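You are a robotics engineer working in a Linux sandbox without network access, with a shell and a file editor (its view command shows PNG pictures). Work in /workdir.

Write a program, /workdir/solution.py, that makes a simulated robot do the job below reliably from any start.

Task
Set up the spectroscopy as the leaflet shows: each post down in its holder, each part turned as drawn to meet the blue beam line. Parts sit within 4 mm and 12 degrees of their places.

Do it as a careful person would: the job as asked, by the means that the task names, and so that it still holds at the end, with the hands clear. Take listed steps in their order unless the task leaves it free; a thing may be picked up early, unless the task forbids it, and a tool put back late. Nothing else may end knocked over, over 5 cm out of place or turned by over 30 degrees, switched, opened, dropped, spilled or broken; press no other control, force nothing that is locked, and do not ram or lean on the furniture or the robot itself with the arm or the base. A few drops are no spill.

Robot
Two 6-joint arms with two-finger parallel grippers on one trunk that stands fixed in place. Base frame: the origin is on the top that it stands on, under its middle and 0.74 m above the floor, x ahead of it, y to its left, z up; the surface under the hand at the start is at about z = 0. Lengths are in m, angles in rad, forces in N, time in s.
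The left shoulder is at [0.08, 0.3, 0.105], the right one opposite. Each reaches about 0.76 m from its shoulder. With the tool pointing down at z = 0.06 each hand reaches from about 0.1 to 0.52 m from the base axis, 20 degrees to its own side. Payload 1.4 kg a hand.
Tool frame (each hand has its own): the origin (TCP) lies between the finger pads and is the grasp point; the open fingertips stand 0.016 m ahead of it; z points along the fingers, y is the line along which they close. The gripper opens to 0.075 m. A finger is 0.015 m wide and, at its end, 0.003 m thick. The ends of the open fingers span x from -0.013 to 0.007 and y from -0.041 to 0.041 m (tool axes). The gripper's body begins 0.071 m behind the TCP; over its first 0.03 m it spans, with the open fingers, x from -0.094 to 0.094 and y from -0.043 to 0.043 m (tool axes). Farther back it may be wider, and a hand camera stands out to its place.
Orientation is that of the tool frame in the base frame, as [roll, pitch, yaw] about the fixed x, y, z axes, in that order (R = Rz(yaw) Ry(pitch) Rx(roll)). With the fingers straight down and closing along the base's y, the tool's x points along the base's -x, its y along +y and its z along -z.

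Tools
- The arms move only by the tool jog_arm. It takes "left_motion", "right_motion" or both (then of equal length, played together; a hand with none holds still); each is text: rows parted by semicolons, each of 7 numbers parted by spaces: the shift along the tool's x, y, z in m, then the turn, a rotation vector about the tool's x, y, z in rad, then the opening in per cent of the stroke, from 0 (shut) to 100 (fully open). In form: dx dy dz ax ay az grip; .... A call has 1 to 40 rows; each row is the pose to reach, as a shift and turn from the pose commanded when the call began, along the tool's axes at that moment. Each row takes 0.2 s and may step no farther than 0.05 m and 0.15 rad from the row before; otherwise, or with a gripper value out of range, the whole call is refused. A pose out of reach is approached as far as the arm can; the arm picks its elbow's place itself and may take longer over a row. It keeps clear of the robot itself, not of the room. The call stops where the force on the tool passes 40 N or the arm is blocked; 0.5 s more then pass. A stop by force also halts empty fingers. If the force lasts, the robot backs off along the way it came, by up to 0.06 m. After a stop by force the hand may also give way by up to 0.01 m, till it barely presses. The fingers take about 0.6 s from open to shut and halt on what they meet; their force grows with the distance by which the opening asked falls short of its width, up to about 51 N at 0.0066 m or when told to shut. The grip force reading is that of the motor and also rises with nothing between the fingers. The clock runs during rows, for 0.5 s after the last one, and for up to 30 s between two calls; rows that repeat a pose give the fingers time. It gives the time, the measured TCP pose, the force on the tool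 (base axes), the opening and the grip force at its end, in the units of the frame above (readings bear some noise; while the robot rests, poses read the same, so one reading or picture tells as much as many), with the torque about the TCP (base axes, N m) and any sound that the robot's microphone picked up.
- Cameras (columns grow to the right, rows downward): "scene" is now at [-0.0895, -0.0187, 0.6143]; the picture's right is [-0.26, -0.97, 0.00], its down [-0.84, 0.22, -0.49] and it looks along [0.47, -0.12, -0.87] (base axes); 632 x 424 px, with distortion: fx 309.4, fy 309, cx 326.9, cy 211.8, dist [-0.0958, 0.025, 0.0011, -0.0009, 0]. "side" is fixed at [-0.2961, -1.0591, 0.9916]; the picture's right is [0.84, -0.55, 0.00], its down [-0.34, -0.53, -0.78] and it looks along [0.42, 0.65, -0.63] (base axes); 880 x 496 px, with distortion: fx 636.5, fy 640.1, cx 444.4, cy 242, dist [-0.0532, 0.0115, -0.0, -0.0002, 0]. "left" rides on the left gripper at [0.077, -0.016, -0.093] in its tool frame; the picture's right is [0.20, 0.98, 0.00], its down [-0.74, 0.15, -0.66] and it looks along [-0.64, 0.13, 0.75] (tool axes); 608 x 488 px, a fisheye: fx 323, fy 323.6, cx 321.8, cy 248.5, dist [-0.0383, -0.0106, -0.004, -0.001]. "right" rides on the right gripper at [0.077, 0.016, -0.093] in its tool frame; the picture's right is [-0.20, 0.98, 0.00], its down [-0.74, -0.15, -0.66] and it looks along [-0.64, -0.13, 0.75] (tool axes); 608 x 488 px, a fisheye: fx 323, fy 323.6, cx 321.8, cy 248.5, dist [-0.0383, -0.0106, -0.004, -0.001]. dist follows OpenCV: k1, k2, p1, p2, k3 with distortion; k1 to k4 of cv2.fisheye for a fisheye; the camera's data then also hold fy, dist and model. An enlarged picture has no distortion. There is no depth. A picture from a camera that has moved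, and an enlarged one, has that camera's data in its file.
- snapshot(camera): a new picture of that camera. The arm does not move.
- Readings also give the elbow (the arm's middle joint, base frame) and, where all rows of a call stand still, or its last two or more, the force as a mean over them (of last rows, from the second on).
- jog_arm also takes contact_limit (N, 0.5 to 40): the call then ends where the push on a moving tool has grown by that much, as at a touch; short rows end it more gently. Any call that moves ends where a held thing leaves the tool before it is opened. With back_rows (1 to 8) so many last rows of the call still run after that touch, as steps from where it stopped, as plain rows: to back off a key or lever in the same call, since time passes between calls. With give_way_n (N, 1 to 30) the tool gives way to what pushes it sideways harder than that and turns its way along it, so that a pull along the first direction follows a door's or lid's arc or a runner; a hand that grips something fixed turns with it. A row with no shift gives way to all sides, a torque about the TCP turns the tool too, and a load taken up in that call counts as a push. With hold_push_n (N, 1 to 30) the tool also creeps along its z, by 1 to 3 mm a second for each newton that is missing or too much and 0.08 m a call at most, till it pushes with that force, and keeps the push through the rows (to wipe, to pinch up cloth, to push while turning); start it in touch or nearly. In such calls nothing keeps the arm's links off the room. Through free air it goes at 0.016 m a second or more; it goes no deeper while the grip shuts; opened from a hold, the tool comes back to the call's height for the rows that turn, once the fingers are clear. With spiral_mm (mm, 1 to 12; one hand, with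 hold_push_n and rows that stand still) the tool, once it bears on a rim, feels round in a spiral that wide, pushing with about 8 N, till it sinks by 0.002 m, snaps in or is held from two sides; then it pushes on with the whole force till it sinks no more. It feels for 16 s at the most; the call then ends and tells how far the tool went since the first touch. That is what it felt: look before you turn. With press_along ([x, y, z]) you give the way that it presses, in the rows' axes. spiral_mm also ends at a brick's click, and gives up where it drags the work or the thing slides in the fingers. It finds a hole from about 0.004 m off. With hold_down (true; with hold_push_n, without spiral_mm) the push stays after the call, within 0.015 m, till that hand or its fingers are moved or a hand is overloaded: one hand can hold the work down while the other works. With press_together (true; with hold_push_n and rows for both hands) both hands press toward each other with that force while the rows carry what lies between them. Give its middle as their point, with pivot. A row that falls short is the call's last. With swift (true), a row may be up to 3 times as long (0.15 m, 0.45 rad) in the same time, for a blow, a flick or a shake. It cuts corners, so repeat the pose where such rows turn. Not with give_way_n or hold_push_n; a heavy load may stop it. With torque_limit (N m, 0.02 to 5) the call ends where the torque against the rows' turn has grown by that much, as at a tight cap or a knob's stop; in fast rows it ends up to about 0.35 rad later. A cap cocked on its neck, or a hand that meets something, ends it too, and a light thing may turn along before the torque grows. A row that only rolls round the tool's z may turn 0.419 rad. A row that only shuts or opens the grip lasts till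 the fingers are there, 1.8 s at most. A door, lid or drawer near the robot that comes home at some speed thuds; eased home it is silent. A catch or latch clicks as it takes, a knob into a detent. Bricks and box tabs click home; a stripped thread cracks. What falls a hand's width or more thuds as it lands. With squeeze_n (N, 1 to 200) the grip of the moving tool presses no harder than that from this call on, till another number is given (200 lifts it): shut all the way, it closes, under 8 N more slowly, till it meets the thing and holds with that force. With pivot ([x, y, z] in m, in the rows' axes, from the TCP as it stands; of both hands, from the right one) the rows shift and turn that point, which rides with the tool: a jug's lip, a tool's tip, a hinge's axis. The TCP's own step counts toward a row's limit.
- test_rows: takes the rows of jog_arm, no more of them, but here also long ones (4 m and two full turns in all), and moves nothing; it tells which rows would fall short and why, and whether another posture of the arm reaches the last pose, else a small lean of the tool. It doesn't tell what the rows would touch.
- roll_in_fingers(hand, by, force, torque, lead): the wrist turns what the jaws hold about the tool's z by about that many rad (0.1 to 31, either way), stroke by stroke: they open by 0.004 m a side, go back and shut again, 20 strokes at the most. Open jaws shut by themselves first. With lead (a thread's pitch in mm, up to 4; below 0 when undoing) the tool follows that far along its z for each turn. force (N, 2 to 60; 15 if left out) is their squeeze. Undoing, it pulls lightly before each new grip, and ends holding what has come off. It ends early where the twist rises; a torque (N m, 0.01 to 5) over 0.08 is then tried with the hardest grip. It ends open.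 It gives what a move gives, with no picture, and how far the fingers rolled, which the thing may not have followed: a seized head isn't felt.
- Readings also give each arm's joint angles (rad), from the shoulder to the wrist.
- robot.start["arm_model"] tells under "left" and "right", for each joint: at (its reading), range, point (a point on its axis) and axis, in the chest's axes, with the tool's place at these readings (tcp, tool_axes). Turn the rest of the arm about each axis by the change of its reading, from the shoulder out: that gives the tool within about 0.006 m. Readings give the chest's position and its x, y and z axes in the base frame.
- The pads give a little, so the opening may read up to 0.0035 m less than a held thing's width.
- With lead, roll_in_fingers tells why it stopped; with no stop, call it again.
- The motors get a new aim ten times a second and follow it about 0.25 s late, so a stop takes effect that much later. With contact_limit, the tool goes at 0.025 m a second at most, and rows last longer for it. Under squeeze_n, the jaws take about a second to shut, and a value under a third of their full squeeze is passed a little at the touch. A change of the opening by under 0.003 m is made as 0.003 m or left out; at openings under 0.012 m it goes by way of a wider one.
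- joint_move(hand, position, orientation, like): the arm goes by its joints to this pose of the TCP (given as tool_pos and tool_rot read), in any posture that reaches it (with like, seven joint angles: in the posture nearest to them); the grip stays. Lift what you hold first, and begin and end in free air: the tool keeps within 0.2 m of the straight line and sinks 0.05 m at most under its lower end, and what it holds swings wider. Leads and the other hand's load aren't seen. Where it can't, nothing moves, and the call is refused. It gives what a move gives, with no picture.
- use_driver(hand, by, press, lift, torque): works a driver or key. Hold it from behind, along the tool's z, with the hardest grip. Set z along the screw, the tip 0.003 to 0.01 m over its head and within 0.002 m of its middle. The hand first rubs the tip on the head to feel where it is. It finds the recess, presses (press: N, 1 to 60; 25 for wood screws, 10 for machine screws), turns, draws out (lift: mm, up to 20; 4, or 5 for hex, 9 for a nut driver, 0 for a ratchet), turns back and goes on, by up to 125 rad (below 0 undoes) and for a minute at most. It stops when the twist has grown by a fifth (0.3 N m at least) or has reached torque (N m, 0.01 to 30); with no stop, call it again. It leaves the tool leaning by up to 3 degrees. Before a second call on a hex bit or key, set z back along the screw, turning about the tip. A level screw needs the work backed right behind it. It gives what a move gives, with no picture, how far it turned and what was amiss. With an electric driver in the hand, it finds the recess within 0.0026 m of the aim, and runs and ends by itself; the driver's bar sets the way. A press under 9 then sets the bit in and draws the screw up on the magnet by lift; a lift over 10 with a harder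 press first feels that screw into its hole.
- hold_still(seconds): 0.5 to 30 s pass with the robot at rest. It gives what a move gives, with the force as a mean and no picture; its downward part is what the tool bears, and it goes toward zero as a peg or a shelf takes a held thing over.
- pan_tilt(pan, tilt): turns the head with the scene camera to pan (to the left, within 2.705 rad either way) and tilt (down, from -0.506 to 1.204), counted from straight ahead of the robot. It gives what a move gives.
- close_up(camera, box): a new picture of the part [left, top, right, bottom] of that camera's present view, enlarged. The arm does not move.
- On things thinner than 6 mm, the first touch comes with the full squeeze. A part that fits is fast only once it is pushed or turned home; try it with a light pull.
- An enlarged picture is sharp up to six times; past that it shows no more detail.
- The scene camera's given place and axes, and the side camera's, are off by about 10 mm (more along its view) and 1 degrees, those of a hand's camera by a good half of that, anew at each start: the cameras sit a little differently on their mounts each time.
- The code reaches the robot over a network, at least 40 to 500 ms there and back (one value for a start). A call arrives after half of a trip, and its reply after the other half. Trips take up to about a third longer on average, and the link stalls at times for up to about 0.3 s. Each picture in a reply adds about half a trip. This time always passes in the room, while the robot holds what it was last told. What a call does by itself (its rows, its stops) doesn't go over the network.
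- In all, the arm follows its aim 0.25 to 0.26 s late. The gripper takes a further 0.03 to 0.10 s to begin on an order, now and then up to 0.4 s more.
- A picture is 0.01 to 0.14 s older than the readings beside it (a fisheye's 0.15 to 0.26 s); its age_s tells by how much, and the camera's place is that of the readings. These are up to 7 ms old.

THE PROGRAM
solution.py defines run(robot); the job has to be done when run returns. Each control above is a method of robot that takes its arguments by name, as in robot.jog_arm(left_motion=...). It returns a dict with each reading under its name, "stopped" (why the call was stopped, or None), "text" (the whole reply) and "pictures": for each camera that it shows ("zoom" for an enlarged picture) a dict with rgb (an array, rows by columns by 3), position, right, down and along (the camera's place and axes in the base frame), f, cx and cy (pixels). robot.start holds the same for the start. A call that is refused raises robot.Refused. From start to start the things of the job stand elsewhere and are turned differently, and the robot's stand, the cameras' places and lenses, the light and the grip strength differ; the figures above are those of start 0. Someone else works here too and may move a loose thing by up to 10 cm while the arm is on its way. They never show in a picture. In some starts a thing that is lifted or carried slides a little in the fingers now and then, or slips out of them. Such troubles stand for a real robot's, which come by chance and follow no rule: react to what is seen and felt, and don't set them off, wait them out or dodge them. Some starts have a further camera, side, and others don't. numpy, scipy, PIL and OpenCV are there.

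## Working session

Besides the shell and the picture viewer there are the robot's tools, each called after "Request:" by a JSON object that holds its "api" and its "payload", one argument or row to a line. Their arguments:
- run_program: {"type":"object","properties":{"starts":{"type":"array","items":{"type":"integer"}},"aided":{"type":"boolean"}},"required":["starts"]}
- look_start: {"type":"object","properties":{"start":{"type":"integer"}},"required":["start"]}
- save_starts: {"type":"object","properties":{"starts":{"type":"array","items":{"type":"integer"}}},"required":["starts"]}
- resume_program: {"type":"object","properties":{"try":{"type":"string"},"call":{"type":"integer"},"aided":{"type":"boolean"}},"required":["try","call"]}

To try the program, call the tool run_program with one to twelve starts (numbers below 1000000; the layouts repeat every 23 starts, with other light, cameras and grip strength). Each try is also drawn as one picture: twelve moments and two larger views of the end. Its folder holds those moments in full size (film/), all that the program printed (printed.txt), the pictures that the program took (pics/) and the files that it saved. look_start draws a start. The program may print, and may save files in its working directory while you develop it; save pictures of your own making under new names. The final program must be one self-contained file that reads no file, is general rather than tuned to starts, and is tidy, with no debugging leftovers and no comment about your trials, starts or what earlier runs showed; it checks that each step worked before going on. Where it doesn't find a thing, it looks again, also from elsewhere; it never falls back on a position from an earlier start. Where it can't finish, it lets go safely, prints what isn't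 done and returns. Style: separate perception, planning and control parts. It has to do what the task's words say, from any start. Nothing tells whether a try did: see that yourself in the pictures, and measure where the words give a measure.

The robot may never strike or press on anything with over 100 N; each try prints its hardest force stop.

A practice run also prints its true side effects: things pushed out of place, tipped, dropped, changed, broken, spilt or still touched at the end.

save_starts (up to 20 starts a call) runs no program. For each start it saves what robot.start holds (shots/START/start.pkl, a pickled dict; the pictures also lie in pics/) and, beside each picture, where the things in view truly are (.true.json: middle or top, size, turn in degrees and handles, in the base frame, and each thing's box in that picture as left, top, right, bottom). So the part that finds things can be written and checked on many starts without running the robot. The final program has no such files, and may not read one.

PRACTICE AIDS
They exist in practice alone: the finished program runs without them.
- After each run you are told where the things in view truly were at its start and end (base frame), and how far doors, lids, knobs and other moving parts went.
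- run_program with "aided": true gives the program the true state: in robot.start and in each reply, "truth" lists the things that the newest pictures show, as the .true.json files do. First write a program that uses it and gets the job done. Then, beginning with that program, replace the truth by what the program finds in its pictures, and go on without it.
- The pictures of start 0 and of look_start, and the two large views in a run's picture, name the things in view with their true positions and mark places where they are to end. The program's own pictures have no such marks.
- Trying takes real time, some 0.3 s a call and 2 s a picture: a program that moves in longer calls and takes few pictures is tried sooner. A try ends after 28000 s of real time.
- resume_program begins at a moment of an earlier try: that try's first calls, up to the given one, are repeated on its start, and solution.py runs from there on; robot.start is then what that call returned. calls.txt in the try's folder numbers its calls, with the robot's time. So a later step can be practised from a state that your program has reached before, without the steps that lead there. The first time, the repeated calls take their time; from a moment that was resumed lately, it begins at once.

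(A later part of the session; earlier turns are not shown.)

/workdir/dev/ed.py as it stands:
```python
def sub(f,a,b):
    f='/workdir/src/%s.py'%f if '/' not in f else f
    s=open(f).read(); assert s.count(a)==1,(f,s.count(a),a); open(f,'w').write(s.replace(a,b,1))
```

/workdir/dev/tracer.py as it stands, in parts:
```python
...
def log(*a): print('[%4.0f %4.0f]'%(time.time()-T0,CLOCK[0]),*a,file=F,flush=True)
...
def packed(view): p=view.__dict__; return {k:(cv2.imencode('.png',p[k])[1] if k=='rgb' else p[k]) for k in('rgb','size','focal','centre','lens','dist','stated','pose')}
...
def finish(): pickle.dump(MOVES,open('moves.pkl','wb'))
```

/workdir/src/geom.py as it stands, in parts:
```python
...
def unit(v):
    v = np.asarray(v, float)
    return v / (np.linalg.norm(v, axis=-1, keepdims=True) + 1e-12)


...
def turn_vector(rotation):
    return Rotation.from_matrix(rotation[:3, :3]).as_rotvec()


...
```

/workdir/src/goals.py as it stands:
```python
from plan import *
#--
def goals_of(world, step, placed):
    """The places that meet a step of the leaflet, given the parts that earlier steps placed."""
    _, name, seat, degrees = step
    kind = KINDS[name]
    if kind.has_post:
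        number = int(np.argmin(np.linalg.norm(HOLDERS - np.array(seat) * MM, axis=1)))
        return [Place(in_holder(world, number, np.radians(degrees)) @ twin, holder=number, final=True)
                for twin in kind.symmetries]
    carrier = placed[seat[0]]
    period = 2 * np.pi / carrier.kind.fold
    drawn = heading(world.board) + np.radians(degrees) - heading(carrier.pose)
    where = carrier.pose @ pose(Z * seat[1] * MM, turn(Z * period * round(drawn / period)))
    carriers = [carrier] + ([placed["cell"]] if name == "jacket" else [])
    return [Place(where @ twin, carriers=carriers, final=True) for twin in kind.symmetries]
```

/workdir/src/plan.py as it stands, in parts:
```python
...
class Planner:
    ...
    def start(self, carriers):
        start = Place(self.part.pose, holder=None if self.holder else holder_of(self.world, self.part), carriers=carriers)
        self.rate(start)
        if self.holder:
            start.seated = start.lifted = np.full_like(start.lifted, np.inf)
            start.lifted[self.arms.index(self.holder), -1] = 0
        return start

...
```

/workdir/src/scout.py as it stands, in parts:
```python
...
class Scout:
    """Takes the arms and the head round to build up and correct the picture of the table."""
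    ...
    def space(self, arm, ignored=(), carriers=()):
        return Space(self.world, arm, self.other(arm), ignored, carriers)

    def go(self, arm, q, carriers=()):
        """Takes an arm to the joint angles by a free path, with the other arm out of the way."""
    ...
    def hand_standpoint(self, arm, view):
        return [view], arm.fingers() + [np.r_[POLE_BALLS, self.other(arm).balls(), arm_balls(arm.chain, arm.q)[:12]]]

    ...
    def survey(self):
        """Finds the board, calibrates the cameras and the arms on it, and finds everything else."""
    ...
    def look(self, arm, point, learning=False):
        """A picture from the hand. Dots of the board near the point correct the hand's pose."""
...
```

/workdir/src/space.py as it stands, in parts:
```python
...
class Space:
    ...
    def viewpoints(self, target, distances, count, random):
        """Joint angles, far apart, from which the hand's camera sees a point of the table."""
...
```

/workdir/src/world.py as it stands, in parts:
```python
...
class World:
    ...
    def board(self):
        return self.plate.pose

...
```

```bash
cd /workdir; cat src/hands.py src/job.py; cat dev/t6.py dev/ed.py dev/truth.py
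```

```text
from scout import *
#--
# ======================================================================
# Control: picking up and putting down
# ======================================================================

BORE = HOLDER_TOP - HOLDER_FLOOR
ENGAGING = {"cube": 5 * MM, "cell": 10 * MM, "jacket": 11 * MM}


class Hands:
    def __init__(self, scout):
        self.scout, self.world = scout, scout.world

    def pick(self, arm, part, grasp, place):
        """Closes the fingers on a part, steering by the hand's camera."""
        scout, planned = self.scout, part.pose
        above = arm.model.solve(part.pose @ grasp.tool @ pose(-Z * BACK))[0]
        space = scout.space(arm)
        lookouts = np.array([lift(above, height) for height in (0.04, 0.02) for lift in (space.hoisted, space.raised)]
                            + [above])
        arm.opening = grasp.opening
        room = np.minimum(space.clearance(lookouts, grasp.opening), 18 * MM)
        scout.go(arm, lookouts[np.argmax(room)])
        for shift, back in ((4 * MM, BACK), (1.5 * MM, 0.0)):
            arm.follow([arm.aim])
            if scout.update(arm, scout.look(arm, part.centre), part, shift) < SEEN:
                raise Lost(f"the {part.kind.name} is not where it was")
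            distance, angle = gap(nearest_twin(part, planned) @ grasp.tool, planned @ grasp.tool)
            if distance > 15 * MM or angle > 0.2:
                raise Trouble(f"the {part.kind.name} lies differently than planned for")
            part.pose = nearest_twin(part, planned)
            target = part.pose @ grasp.tool
            if back:
                q = arm.solve(np.array([target, target @ pose(-Z * back)]))[0]
                if scout.space(arm, [part], place.carriers).clearance(q, grasp.opening).min() < 1 * MM:
                    raise Trouble(f"no room for the fingers at the {part.kind.name}")
                arm.straight(target @ pose(-Z * back), 0.5)
        for back in (20 * MM, 0.0):
            if not arm.straight(target @ pose(-Z * back)):
                raise Trouble("the hand met something")
            arm.settle(target @ pose(-Z * back), PAD, 1.0 * MM, 2)
        before = inverse(arm.tool) @ part.pose
        arm.grip(0.0, squeeze_n=part.kind.squeeze)
        arm.wait_for_fingers()
        trace('closed', arm, part, grasp, target)
        if not -5.5 * MM < arm.width - grasp.width < 5.5 * MM:
            self.let_go(arm, grasp)
            raise Trouble(f"the fingers did not close on the {part.kind.name} as they should")
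        arm.held, arm.grasp, arm.hold, arm.hold_width = part, grasp, squared(before, grasp), arm.width
        arm.hold_information = belief(arm.hold, np.array([1.2, 0.5, 1.2]) * MM, (0.012, 0.015, 0.012))[1]

    def lift(self, arm, place):
        if not arm.straight(shifted(arm.tool, Z * place.lift)):
            arm.check_hold()
            raise Trouble("the part did not come up")
        arm.check_hold()

    def check_in_hand(self, arm, view):
        """Measures how the part sits in the fingers, in which it may have slid."""
        part, tool = arm.held, arm.tool
        blockers = self.world.things(but=[part]) + arm.fingers()
        frame, expected = np.kron(np.eye(2), tool[:3, :3]), tool @ arm.hold
        steady = (expected, frame @ arm.hold_information @ frame.T)
        where = fit_pose(view, part.shape, expected, [steady], blockers, 3 * MM)[0]
        score = first = likeness(view, part.shape, where, blockers)[0]
        sliding = belief(expected, np.array([8, 1, 8]) * MM, (0.03, 0.3, 0.03), tool[:3, :3])
        starts = [expected]
        if score < 0.45:
            starts += [shifted(turned_about(expected, apply(tool, PAD), turn(tool[:3, 1] * angle)), -Z * drop)
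                       for angle in (-0.4, -0.2, 0, 0.2, 0.4) for drop in (0, 8 * MM)]
        for start in starts:
            slid = fit_pose(view, part.shape, start, [sliding], blockers, 6 * MM)[0]
            slid_score = 0.9 * likeness(view, part.shape, slid, blockers)[0]
            if slid_score > score:
                score, where = slid_score, slid
        trace('inhand', arm, view, where, first, score)
        if score > 0.15:
            arm.hold = inverse(tool) @ where
        part.pose = tool @ arm.hold
        return score

    def watch(self, arm, place, learning=False):
        """Looks at the held part and at where it goes. Gives the pose that it should end in."""
        arm.check_hold()
        view = self.scout.look(arm, place.pose[:3, 3], learning)
        self.check_in_hand(arm, view)
        if place.carriers and place.final:
            carrier = place.carriers[0]
            on_carrier = inverse(carrier.pose) @ place.pose
            blockers = self.world.things(but=[carrier]) + arm.fingers()
            score, in_sight, again = refit(view, carrier, blockers, 0.7 * MM)
            trace('update', view, carrier, again, score, in_sight)
            if score > SEEN:
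                carrier.pose = again.pose
                place.pose = carrier.pose @ on_carrier
        return place.pose

    def put(self, arm, place):
        """Takes the held part to a place, lowers it into it and lets go."""
        part, scout = arm.held, self.scout
        engaging = BORE if place.holder is not None else ENGAGING[part.kind.name] if place.final else 0.0
        foot = np.zeros(3) if place.holder is not None else part.shape.middle

        def tool_at(height):
            return shifted(place.pose, Z * height) @ inverse(arm.hold)

        q, margin = arm.model.solve(tool_at(place.lift))
        if margin < 0:
            raise Trouble("the place is out of reach with the part as it is held")
        scout.go(arm, q, place.carriers)
        arm.follow([arm.aim])
        self.watch(arm, place, learning=True)
        for _ in range(3):
            arm.straight(tool_at(engaging + 5 * MM))
            arm.settle(tool_at(engaging + 4 * MM), apply(arm.hold, foot))
            self.watch(arm, place)
            error = pose_error(part.pose, shifted(place.pose, Z * (engaging + 4 * MM)), foot)
            if np.linalg.norm(error[:2]) < 2.0 * MM and np.linalg.norm(error[3:]) < 0.03:
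                break
        arm.settle(tool_at(engaging + 1.5 * MM), apply(arm.hold, foot), 0.4 * MM)
        for height in [engaging - 12 * MM] * (engaging > 20 * MM) + [-2.5 * MM]:
            arm.straight(tool_at(height), 0.2, pressing=True)
            error = pose_error(arm.tool @ arm.hold, place.pose, foot)
            trace('down', arm, height, error)
            if error[2] > max(height, 0) + 6 * MM and error[2] > engaging - 8 * MM:
                arm.straight(tool_at(place.lift))
                raise Trouble(f"the {part.kind.name} did not go in")
        part.pose, part.information = place.pose, belief(place.pose, np.array([0.7, 0.7, 2]) * MM, (0.015, 0.015, 0.05))[1]
        self.let_go(arm, arm.grasp)

    def swing(self, arm, place, angle):
        """Turns the held part where it stands in its holder, and lets go."""
        part, axis = arm.held, place.pose[:3, 3]
        angle += wrap(heading(place.pose) - heading(arm.tool @ arm.hold) - angle)
        turns = np.linspace(0, angle, int(abs(angle) / 0.15) + 2)[1:]
        if not arm.along([turned_about(arm.tool, axis, turn(Z * a)) for a in turns], 0.6, pressing=True):
            arm.check_hold()
        part.pose = turned_about(arm.tool @ arm.hold, axis, turn(Z * 0))
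        part.information = belief(part.pose, 1.5 * MM, (0.015, 0.015, 0.05))[1]
        self.let_go(arm, arm.grasp)

    def let_go(self, arm, grasp):
        arm.held = None
        arm.grip(grasp.opening - 4 * MM)
        arm.wait_for_fingers()
        arm.straight(arm.tool @ pose(-Z * BACK))

    def carry_out(self, part, transfer):
        arm = transfer.arm
        if arm.held is None:
            self.pick(arm, part, transfer.grasp, transfer.source)
            if transfer.swing is None:
                self.lift(arm, transfer.source)
                self.check_in_hand(arm, self.scout.look(arm, part.centre))
        if transfer.swing is None:
            self.put(arm, transfer.target)
        else:
            self.swing(arm, transfer.target, transfer.swing)
        arm.follow([arm.aim])
        if self.scout.update(arm, self.scout.look(arm, part.centre), part, 1.5 * MM) < SEEN:
            raise Lost(f"the {part.kind.name} is not where it was put")


def nearest_twin(part, wanted):
    """Among the poses that look the same as a part's, the one nearest to a wanted pose."""
    where = min((part.pose @ twin for twin in part.kind.symmetries), key=lambda p: gap(p, wanted)[1])
    if part.kind.name == "cell":
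        roll = turn_vector(inverse(where) @ wanted)[0]
        where = where @ turned_about(np.eye(4), part.shape.middle, turn(X * roll))
    return where


def squared(hold, grasp):
    """A part's pose in the tool frame, once the closing fingers have centred and aligned it."""
    pad = apply(hold @ grasp.tool, PAD)
    hold = turned_about(hold, pad, turn_between((hold @ grasp.tool)[:3, 1], Y))
    return shifted(hold, -Y * pad[1])
from hands import *
#--
# ======================================================================
# The job
# ======================================================================

def misfit(part, goals):
    """How far a part is from the nearest goal, as a share of what is accepted."""
    shares = []
    for goal in goals:
        error = pose_error(nearest_twin(part, goal.pose), goal.pose, part.shape.middle)
        shares.append(np.max(np.r_[np.linalg.norm(error[:2]), abs(error[2]), np.linalg.norm(error[3:5]), abs(error[5])]
                             / (2.8 * MM, 2.5 * MM, 0.09, 0.09)))
    return min(shares)


class Job:
    def __init__(self, robot):
        self.scout = Scout(robot)
        self.world, self.arms, self.hands = self.scout.world, self.scout.arms, Hands(self.scout)
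        self.placed, self.shunned = {}, {}

    def plan(self, step):
        """The part to take for a step, and its next transfer."""
        held = [arm.held for arm in self.arms if arm.held]
        parts = held or [part for part in self.world.parts if part.kind.name == step[1] and part not in self.placed.values()]
        best = (np.inf, [], None)
        for effort in (1, 2):
            for part in parts:
                planner = Planner(self.world, self.arms, self.scout.space, part, self.shunned)
                cost, chain = planner.plan(goals_of(self.world, step, self.placed), self.world.under(part), effort)
                best = min(best, (cost, chain, part), key=lambda plan: plan[0])
            if best[0] < 13:
                break
        trace('plan', step, best)
        return best[2], best[1]

    def do_step(self, step):
        for _ in range(10):
            for part in self.world.parts:
                if part.kind.name == step[1] and all(arm.held is not part for arm in self.arms) \
                        and misfit(part, goals_of(self.world, step, self.placed)) < 1:
                    self.placed[step[0]] = part
                    return True
            part, chain = self.plan(step)
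            if not chain:
                return False
            try:
                self.hands.carry_out(part, chain[0])
            except Lost as trouble:
                print(trouble)
                self.world.parts.remove(part)
                self.scout.search([self.scout.head_standpoint()], part.centre)
            except Trouble as trouble:
                print(trouble)
                key = chain[0].arm, chain[0].grasp
                self.shunned[key] = self.shunned.get(key, 0) + 1.5
        return False


def run(robot):
    job = Job(robot)
    job.scout.survey()
    for step in STEPS:
        if isinstance(step[2][0], str) and step[2][0] not in job.placed or step[0]=='jacket' and 'cell' not in job.placed: continue
        print(step[0], job.do_step(step))
    for arm in job.arms:
        job.scout.park(arm)
"""offline planner test on the true layouts"""
from load import *
from goals import *
from truth import truth
from why import why
import time,os
class R: pass
def layout(s,rng):
    st=pickle.load(open(f'/workdir/shots/{s}/start.pkl','rb')); r=R(); r.start=st; arms=[Arm(r,h) for h in('left','right')]
    for a in arms: a.q=a.aim=PARK.copy()
    W=World([a.chain.base for a in arms]); T=truth(s); v=View(st['pictures']['scene'])
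    for o in T:
        c=np.array(o['centre']); Rz=turn(Z*np.radians(o['yaw'])); n=o['name']
        if 'board' in n: W.put_board(pose(c*(1,1,0),Rz))
        elif 'stand' in n or 'rest' in n: W.stands.append(Thing(STANDS[2 if 'rest' in n else 0 if o['size'][1]>.15 else 1],pose(c*(1,1,0),Rz)))
        elif 'leaflet' not in n:
            k=KINDS['cube table' if 'table' in n else n.split()[-1]]
            if k.name=='mirror' and o['tilt']>20: Rz=turn(Z*rng.uniform(0,7))@k.usual_rests[0]
            W.parts.append(Thing(k.shape,pose(c-Rz@k.shape.middle,Rz),k))
    y={13:-.2,9:-.43,17:-.33,18:.28,12:.0}.get(s)
    if y is None: y=find_fixture([v],LEAFLET,None,[turn(Z*a) for a in np.arange(-.3,.31,.05)],((0.47,0.7),(-0.55,0.55)),9*MM,[],0.02)[1][1,3]
    W.leaflet=[Thing(LEAFLET,pose((0.47 if s==19 else .515,y,0)))]
    W.trodden=[p.centre[:2] for p in W.parts]
    return arms,W
def describe(t):
    T=t.target; return '%s%s w%d lean %d/%d %s'%(t.arm.side[0].upper(),'~' if t.swing is not None else '',t.grasp.width*1e3,*(np.degrees(np.arccos(-(p.pose@t.grasp.tool)[2,2])) for p in(t.source,T)),'goal' if T.final else 'H%d'%T.holder if T.holder is not None else 'table')
if __name__=='__main__':
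    rng=np.random.default_rng(int(os.environ.get('SEED',0)))
    for s in [int(a) for a in sys.argv[1:]] or range(23):
        arms,W=layout(s,rng); placed={}; t0=time.time(); n=0; out=[]
        def space_of(arm,ignored=(),carriers=()): return Space(W,arm,[a for a in arms if a is not arm][0].balls(),ignored,carriers)
        for step in STEPS:
            best=(np.inf,[],None)
            for effort in (1,2):
                for p in W.parts:
                    if p.kind.name==step[1] and p not in placed.values():
                        c,ch=Planner(W,arms,space_of,p,{}).plan(goals_of(W,step,placed),effort=effort)
                        if c<best[0] or best[2] is None: best=(c,ch,p)
                if best[0]<13: break
            c,ch,p=best; n+=len(ch)
            if not ch:
                print('  ',s,step[0],p.centre); why(W,arms,space_of,p,Place(p.pose,carriers=[x for x in W.stands if x.shape is STANDS[2]]),2)
                P=Planner(W,arms,space_of,p,{})
                if np.isfinite(P.start(()).lifted).any():
                    for g in goals_of(W,step,placed): print('     goal'); why(W,arms,space_of,p,g,1)
            elif c>float(os.environ.get('SHOW',99)): out.append('   %s %.1f: %s'%(step[0],c,', '.join(map(describe,ch))))
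            p.pose=ch[-1].target.pose if ch else goals_of(W,step,placed)[0].pose; placed[step[0]]=p
        print(s,'transfers',n,'%.0fs'%(time.time()-t0)); out and print('\n'.join(out),flush=True)
def sub(f,a,b):
    f='/workdir/src/%s.py'%f if '/' not in f else f
    s=open(f).read(); assert s.count(a)==1,(f,s.count(a),a); open(f,'w').write(s.replace(a,b,1))
import json,glob
def truth(s):
    out=[]
    for c in ['scene','side','left','right']:
        try: t=json.load(open(f'/workdir/shots/{s}/pics/000_{c}.true.json'))['things']
        except: continue
        for o in t:
            if not any(o['name']==p['name'] and o['centre']==p['centre'] for p in out): out.append(o)
    return out
```

```bash
cd /workdir/dev; cat > /tmp/e1.py <<'EOF'
from ed import sub
sub('arm','''        return {self.side + "_motion": ";".join(
            " ".join(f"{v:.5f}" for v in (*row[:3, 3], *turn_vector(row), 100 * opening / STROKE)) for row in rows)}
''','''        texts, turned = [], np.zeros(3)
        for row in rows:
            short = turn_vector(row)
            turned = min((short, short - 2 * np.pi * unit(short)), key=lambda way: np.linalg.norm(way - turned))
            texts.append(" ".join(f"{value:.5f}" for value in (*row[:3, 3], *turned, 100 * opening / STROKE)))
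        return {self.side + "_motion": ";".join(texts)}
''')
sub('arm','''        for first in range(0, len(aims), 40):
            some_aims, some_leads = aims[first:first + 40], leads[first:first + 40]
''','''        for first in range(0, len(aims), 30):
            some_aims, some_leads = aims[first:first + 30], leads[first:first + 30]
''')
sub('scout','''    def park(self, arm):''','''    def tour(self, arm, target, distances, count):
        """Takes the hand's camera to viewpoints round a target; yields at each one that it gets to."""
        postures = self.space(arm).viewpoints(target, distances, count, self.random)
        while postures:
            try:
                self.go(arm, postures.pop(np.argmin(np.abs(np.array(postures) - arm.q).max(1))))
            except Trouble:
                continue
            yield arm.look()

    def park(self, arm):''')
sub('scout','''            postures = self.space(arm).viewpoints(world.board[:3, 3], (0.22, 0.32), 6, self.random)
            while postures:
                self.go(arm, postures.pop(np.argmin(np.abs(np.array(postures) - arm.q).max(1))))
                shots.append((arm.look(), arm.q))
''','''            shots += [(view, arm.q) for view in self.tour(arm, world.board[:3, 3], (0.22, 0.32), 6)]
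            if not shots:
                continue
''')
sub('scout','''            for q in self.space(arm).viewpoints(spot, (0.2, 0.3), 2, self.random):
                self.go(arm, q)
                standpoints.append(self.hand_standpoint(arm, arm.look()))
''','''            standpoints += [self.hand_standpoint(arm, view) for view in self.tour(arm, spot, (0.2, 0.3), 2)]
''')
EOF
python /tmp/e1.py 2>&1 || (cd /workdir/dev; PYTHONPATH=. python /tmp/e1.py); grep -n "def tour" ../src/scout.py
```

```text
Traceback (most recent call last):
  File "/tmp/e1.py", line 1, in <module>
    from ed import sub
ModuleNotFoundError: No module named 'ed'
37:    def tour(self, arm, target, distances, count):
```

Request:
{"api": "run_program", "payload": {
  "starts": [46,47]
}}

```text
start 46: the program ran to its end; ended at 125 s after 76 calls; force stops 0; side effects: none; picture: runs/017_start46/film.png
truly, at the start (base frame, m): spectroscopy breadboard middle [0.283, -0.108, 0.028], turned 12.0 degrees; cell cradle middle [0.566, 0.136, 0.036], turned -91.0 degrees; red mirror middle [0.455, 0.279, 0.022], turned 169.0 degrees; cube table middle [0.213, 0.138, 0.035], turned 149.0 degrees; red mirror middle [0.361, -0.296, 0.022], turned -50.0 degrees; green detector middle [0.578, -0.434, 0.053], turned -3.0 degrees; blue collimator middle [0.329, 0.29, 0.046], turned -154.0 degrees; gold waveplate middle [0.081, 0.176, 0.048], turned -23.0 degrees; black iris middle [0.137, -0.319, 0.051], turned -92.0 degrees; red mirror middle [0.153, -0.457, 0.022], turned 133.0 degrees; polarising cube middle [0.292, -0.527, 0.01], turned -100.0 degrees; vapour cell middle [0.356, -0.624, 0.013], turned -130.0 degrees; heater jacket middle [0.479, -0.548, 0.016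], turned 121.0 degrees; optics stand middle [0.375, 0.135, 0.013], turned -90.0 degrees; cell rest middle [0.29, -0.425, 0.007], turned -90.0 degrees; optics stand middle [0.408, -0.417, 0.013], turned -90.0 degrees
truly, at the end (base frame, m): spectroscopy breadboard middle [0.283, -0.108, 0.028], turned 12.0 degrees; cell cradle middle [0.566, 0.136, 0.036], turned -91.0 degrees; red mirror middle [0.455, 0.279, 0.022], turned 169.0 degrees; cube table middle [0.213, 0.138, 0.035], turned 149.0 degrees; red mirror middle [0.361, -0.296, 0.022], turned -50.0 degrees; green detector middle [0.578, -0.434, 0.053], turned -3.0 degrees; blue collimator middle [0.329, 0.29, 0.046], turned -154.0 degrees; gold waveplate middle [0.081, 0.176, 0.048], turned -23.0 degrees; black iris middle [0.137, -0.319, 0.051], turned -92.0 degrees; red mirror middle [0.153, -0.457, 0.022], turned 133.0 degrees; polarising cube middle [0.292, -0.527, 0.01], turned -100.0 degrees; vapour cell middle [0.356, -0.624, 0.013], turned -130.0 degrees; heater jacket middle [0.479, -0.548, 0.016], turned 121.0 degrees; optics stand middle [0.375, 0.135, 0.013], turned -90.0 degrees

start 47: the program ran to its end; ended at 130 s after 77 calls; force stops 0; side effects: none; picture: runs/017_start47/film.png
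truly, at the start (base frame, m): spectroscopy breadboard middle [0.303, 0.034, 0.028], turned 177.0 degrees; cell cradle middle [0.158, 0.448, 0.036], turned -17.0 degrees; red mirror middle [0.35, 0.203, 0.022], turned 142.0 degrees; cube table middle [0.536, 0.419, 0.035], turned 62.0 degrees; red mirror middle [0.449, -0.363, 0.022], turned -18.0 degrees; green detector middle [0.252, -0.123, 0.053], turned -144.0 degrees; blue collimator middle [0.208, 0.35, 0.046], turned 20.0 degrees; gold waveplate middle [0.558, 0.323, 0.048], turned -81.0 degrees; black iris middle [0.28, -0.295, 0.051], turned 28.0 degrees; red mirror middle [0.562, -0.204, 0.022], turned 152.0 degrees; polarising cube middle [0.156, -0.284, 0.01], turned 45.0 degrees; vapour cell middle [0.128, -0.198, 0.013], turned 163.0 degrees; heater jacket middle [0.347, -0.377, 0.016], turned -122.0 degrees; optics stand middle [0.375, 0.335, 0.013], turned -90.0 degrees; optics stand middle [0.423, -0.203, 0.013], turned -89.0 degrees; cell rest middle [0.29, -0.225, 0.007], turned -90.0 degrees
truly, at the end (base frame, m): spectroscopy breadboard middle [0.303, 0.034, 0.028], turned 177.0 degrees; cell cradle middle [0.158, 0.448, 0.036], turned -17.0 degrees; red mirror middle [0.35, 0.203, 0.022], turned 142.0 degrees; cube table middle [0.536, 0.419, 0.035], turned 62.0 degrees; red mirror middle [0.449, -0.363, 0.022], turned -18.0 degrees; green detector middle [0.252, -0.123, 0.053], turned -144.0 degrees; blue collimator middle [0.208, 0.35, 0.046], turned 20.0 degrees; gold waveplate middle [0.558, 0.323, 0.048], turned -81.0 degrees; black iris middle [0.28, -0.295, 0.051], turned 28.0 degrees; red mirror middle [0.562, -0.204, 0.022], turned 152.0 degrees; polarising cube middle [0.156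, -0.284, 0.01], turned 45.0 degrees; vapour cell middle [0.128, -0.198, 0.013], turned 163.0 degrees; heater jacket middle [0.347, -0.377, 0.016], turned -122.0 degrees; cell rest middle [0.29, -0.225, 0.007], turned -90.0 degrees; optics stand middle [0.423, -0.203, 0.013], turned -89.0 degrees; optics stand middle [0.375, 0.335, 0.013], turned -90.0 degrees
```

```bash
cd /workdir; grep -v " mv \|cand" runs/017_start46/log.txt | cut -c1-220;  grep -v " mv \|cand" runs/017_start47/log.txt | cut -c1-220; grep -h "!!" runs/017*/log.txt | cut -c1-300; ls -la runs/017_start46 | head -20; df -h /workdir | tail -1
```

```text
[  65   63]   calshot 0.45 True
[  65   63]   calshot 0.46 True
[  65   63]   calshot 0.46 True
[  65   63]   calshot 0.52 True
[  65   63]   calshot 0.48 True
[  66   63]   calshot 0.52 True
[  66   63] calibrated left [  5.2   0.1   0.3   0.5 -23.3  -5.6   1.1  14.6  11.4  25.8  38.  -60.6  -0.7   0.1   0.    1.2  -2.8   1.8] [ 6.4  2.7 -1.2]
[  66   63]     res [0.6 1.3 1.1 1.5 0.5 0.9]
[  91  104]   calshot 0.54 True
[  92  104]   calshot 0.46 True
[  92  104]   calshot 0.49 True
[  92  104]   calshot 0.46 True
[  92  104]   calshot 0.52 True
[  92  104]   calshot 0.49 True
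[  92  104] calibrated right [ -9.    1.6  -1.3  -2.4 -16.2  -4.6  15.4  13.   -9.6 -51.2  -1.4  -2.5  -0.3   0.2  -0.4   1.6  -1.9  -0.3] [-5.5 -2.8  5.3]
[  93  104]     res [0.4 0.6 0.8 0.2 0.5 0.7]
[ 100  104] world 3 1 []
[ 100  104]      mirror [ 364.1 -289.1   22.1] [ 1. -0.  0.] 64
[ 100  104]      mirror [ 156.2 -455.3   22.3] [ 1. -0.  0.] -159
[ 100  104]      cube table [212.  142.6  34.8] [-0. -0.  1.] 60
[ 100  104]      detector [ 582.6 -427.8   52.5] [ 0. -0.  1.] 176
[ 100  104]      waveplate [ 78.7 179.8  47.5] [ 0. -0.  1.] 158
[ 100  104]      collimator [326.6 296.6  45.9] [-0.  0.  1.] 28
[ 100  104]      cell [ 362.3 -620.7   12.3] [-0. -0.  1.] 50
[ 100  104]      jacket [ 485.6 -543.5   15. ] [0. 0. 1.] 122
[ 100  104]      cradle [565.5 144.1  36. ] [-0.  0.  1.] 89
[ 100  104]      cube [ 296.4 -523.5   10.2] [0. 0. 1.] 80
[ 100  104]      mirror [453.  286.5  22.1] [ 1. -0. -0.] -38
[ 100  104]      iris [269.  119.5  14.5] [ 0.9 -0.4  0.1] 165
[ 106  117] LAG [ 6.4  3.9 12.5 17.1 11.8  9.9]
[ 108  121] LAG [-1.8 14.8  3.5  7.2  5.4  6.4]
[ 110  125] LAG [ 1.2  2.9  4.8  6.8  8.3 -2.1]
[  63   65]   calshot 0.45 True
[  63   65]   calshot 0.45 True
[  63   65]   calshot 0.51 True
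[  63   65]   calshot 0.54 True
[  64   65]   calshot 0.53 True
[  64   65]   calshot 0.50 True
[  64   65] calibrated right [ -8.4   3.5  -3.   -0.8 -26.6  -1.1  27.4  20.7 -15.8 -39.8  76.7  40.1  -0.4  -0.1  -0.3  -1.7  -3.    1.6] [-1.1  4.5  4.3]
[  64   65]     res [0.4 0.4 0.8 0.7 0.4 0.7]
[  92  109]   calshot 0.51 True
[  92  109]   calshot 0.53 True
[  93  109]   calshot 0.51 True
[  93  109]   calshot 0.46 True
[  93  109]   calshot 0.53 True
[  93  109]   calshot 0.55 True
[  93  109] calibrated left [  8.6   2.7   0.2   1.  -10.2  -7.   -3.5   8.    7.2  42.9  21.    8.3  -0.5  -0.1  -0.2   2.4  -2.5  -0.2] [ 0.9 -1.8  9.2]
[  93  109]     res [0.8 0.7 0.5 0.2 0.8 0.2]
[ 100  109] world 3 1 []
[ 100  109]      cube table [537.5 423.5  34.7] [-0.  0.  1.] 62
[ 100  109]      detector [ 254.1 -121.6   52.1] [0. 0. 1.] 36
[ 100  109]      collimator [209.2 353.9  45.9] [ 0. -0.  1.] -160
[ 100  109]      jacket [ 350.1 -376.5   15. ] [-0. -0.  1.] 58
[ 100  109]      iris [ 282.9 -293.5   50.2] [0. 0. 1.] 27
[ 100  109]      cube [ 157.8 -283.5   10.1] [-0.  0.  1.] 45
[ 100  109]      mirror [ 448.  -359.6   23.5] [ 1. -0.  0.] 107
[ 100  109]      mirror [350.2 204.2  23. ] [ 1. -0. -0.] -61
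[ 100  109]      waveplate [559.2 328.7  46.8] [-0. -0.  1.] 97
[ 100  109]      cell [ 130.3 -194.9   10.7] [ 0. -0.  1.] 163
[ 100  109]      cradle [157.6 451.9  38. ] [0. 0. 1.] 163
[ 100  109]      mirror [ 562.6 -202.    22.4] [-1. -0. -0.] -59
[ 106  122] LAG [ 8.6  5.9  9.9 12.4 10.  14. ]
[ 108  126] LAG [0.9 7.8 2.1 2.1 8.4 4.2]
[ 110  130] LAG [4.9 8.6 7.2 5.1 9.3 5.2]
total 14484
drwxr-xr-x  4 agent agent     4096 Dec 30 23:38 .
drwxr-xr-x 30 agent agent     4096 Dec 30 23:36 ..
-rw-r--r--  1 agent agent     1434 Jan  1  1970 calls.txt
drwxr-xr-x  2 agent agent     4096 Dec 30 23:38 film
-rw-r--r--  1 agent agent  1437990 Jan  1  1970 film.png
-rw-r--r--  1 agent agent     5916 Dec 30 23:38 log.txt
-rw-r--r--  1 agent agent    45795 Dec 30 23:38 moves.pkl
drwxr-xr-x  2 agent agent     4096 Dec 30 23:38 pics
-rw-r--r--  1 agent agent        0 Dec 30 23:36 printed.txt
-rw-r--r--  1 agent agent      691 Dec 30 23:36 solution.py
-rw-r--r--  1 agent agent 13301314 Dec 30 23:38 standpoints.pkl
-rw-r--r--  1 agent agent     3710 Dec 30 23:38 world0.pkl
/dev/vda        252G  2.5G   79G   4% /
```

```bash
cd /workdir; cat > dev/exp_survey.py <<'EOF'
import os; os.environ['OMP_NUM_THREADS']=os.environ['OPENBLAS_NUM_THREADS']='1'; os.environ['STANDPOINTS']='1'
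import sys; sys.path[:0]=['/workdir/dev','/workdir/src']
import tracer, job, numpy as np, pickle
def run(robot):
    s=job.Scout(robot)
    try:
        s.survey()
        extra=[]
        for arm in sorted(s.arms,key=lambda arm:-np.abs(arm.q-job.PARK).max()):
            for x,out in ((0.12, 0.0), (0.1, 0.2), (0.45, 0.15), (0.48, -0.15)):
                spot=arm.chain.base + (x, out * np.sign(arm.chain.base[1]), 0.03)
                extra.append((arm.side,spot,[s.hand_standpoint(arm,v) for v in s.tour(arm,spot,(0.2,0.3),2)]))
                tracer.log('spot',spot,len(extra[-1][2]))
        pickle.dump([(a,p,[([tracer.packed(v) for v in vs],[b if not isinstance(b,job.Thing) else (1 if b.shape is job.FINGERS[1] else -1,b.pose) for b in bs]) for vs,bs in sp]) for a,p,sp in extra],open('extra.pkl','wb'))
        pickle.dump({k:v for k,v in robot.start.items() if k!='pictures'},open('start.pkl','wb'))
    finally: tracer.finish()
EOF
cp dev/exp_survey.py solution.py
```

```text
(no output)
```

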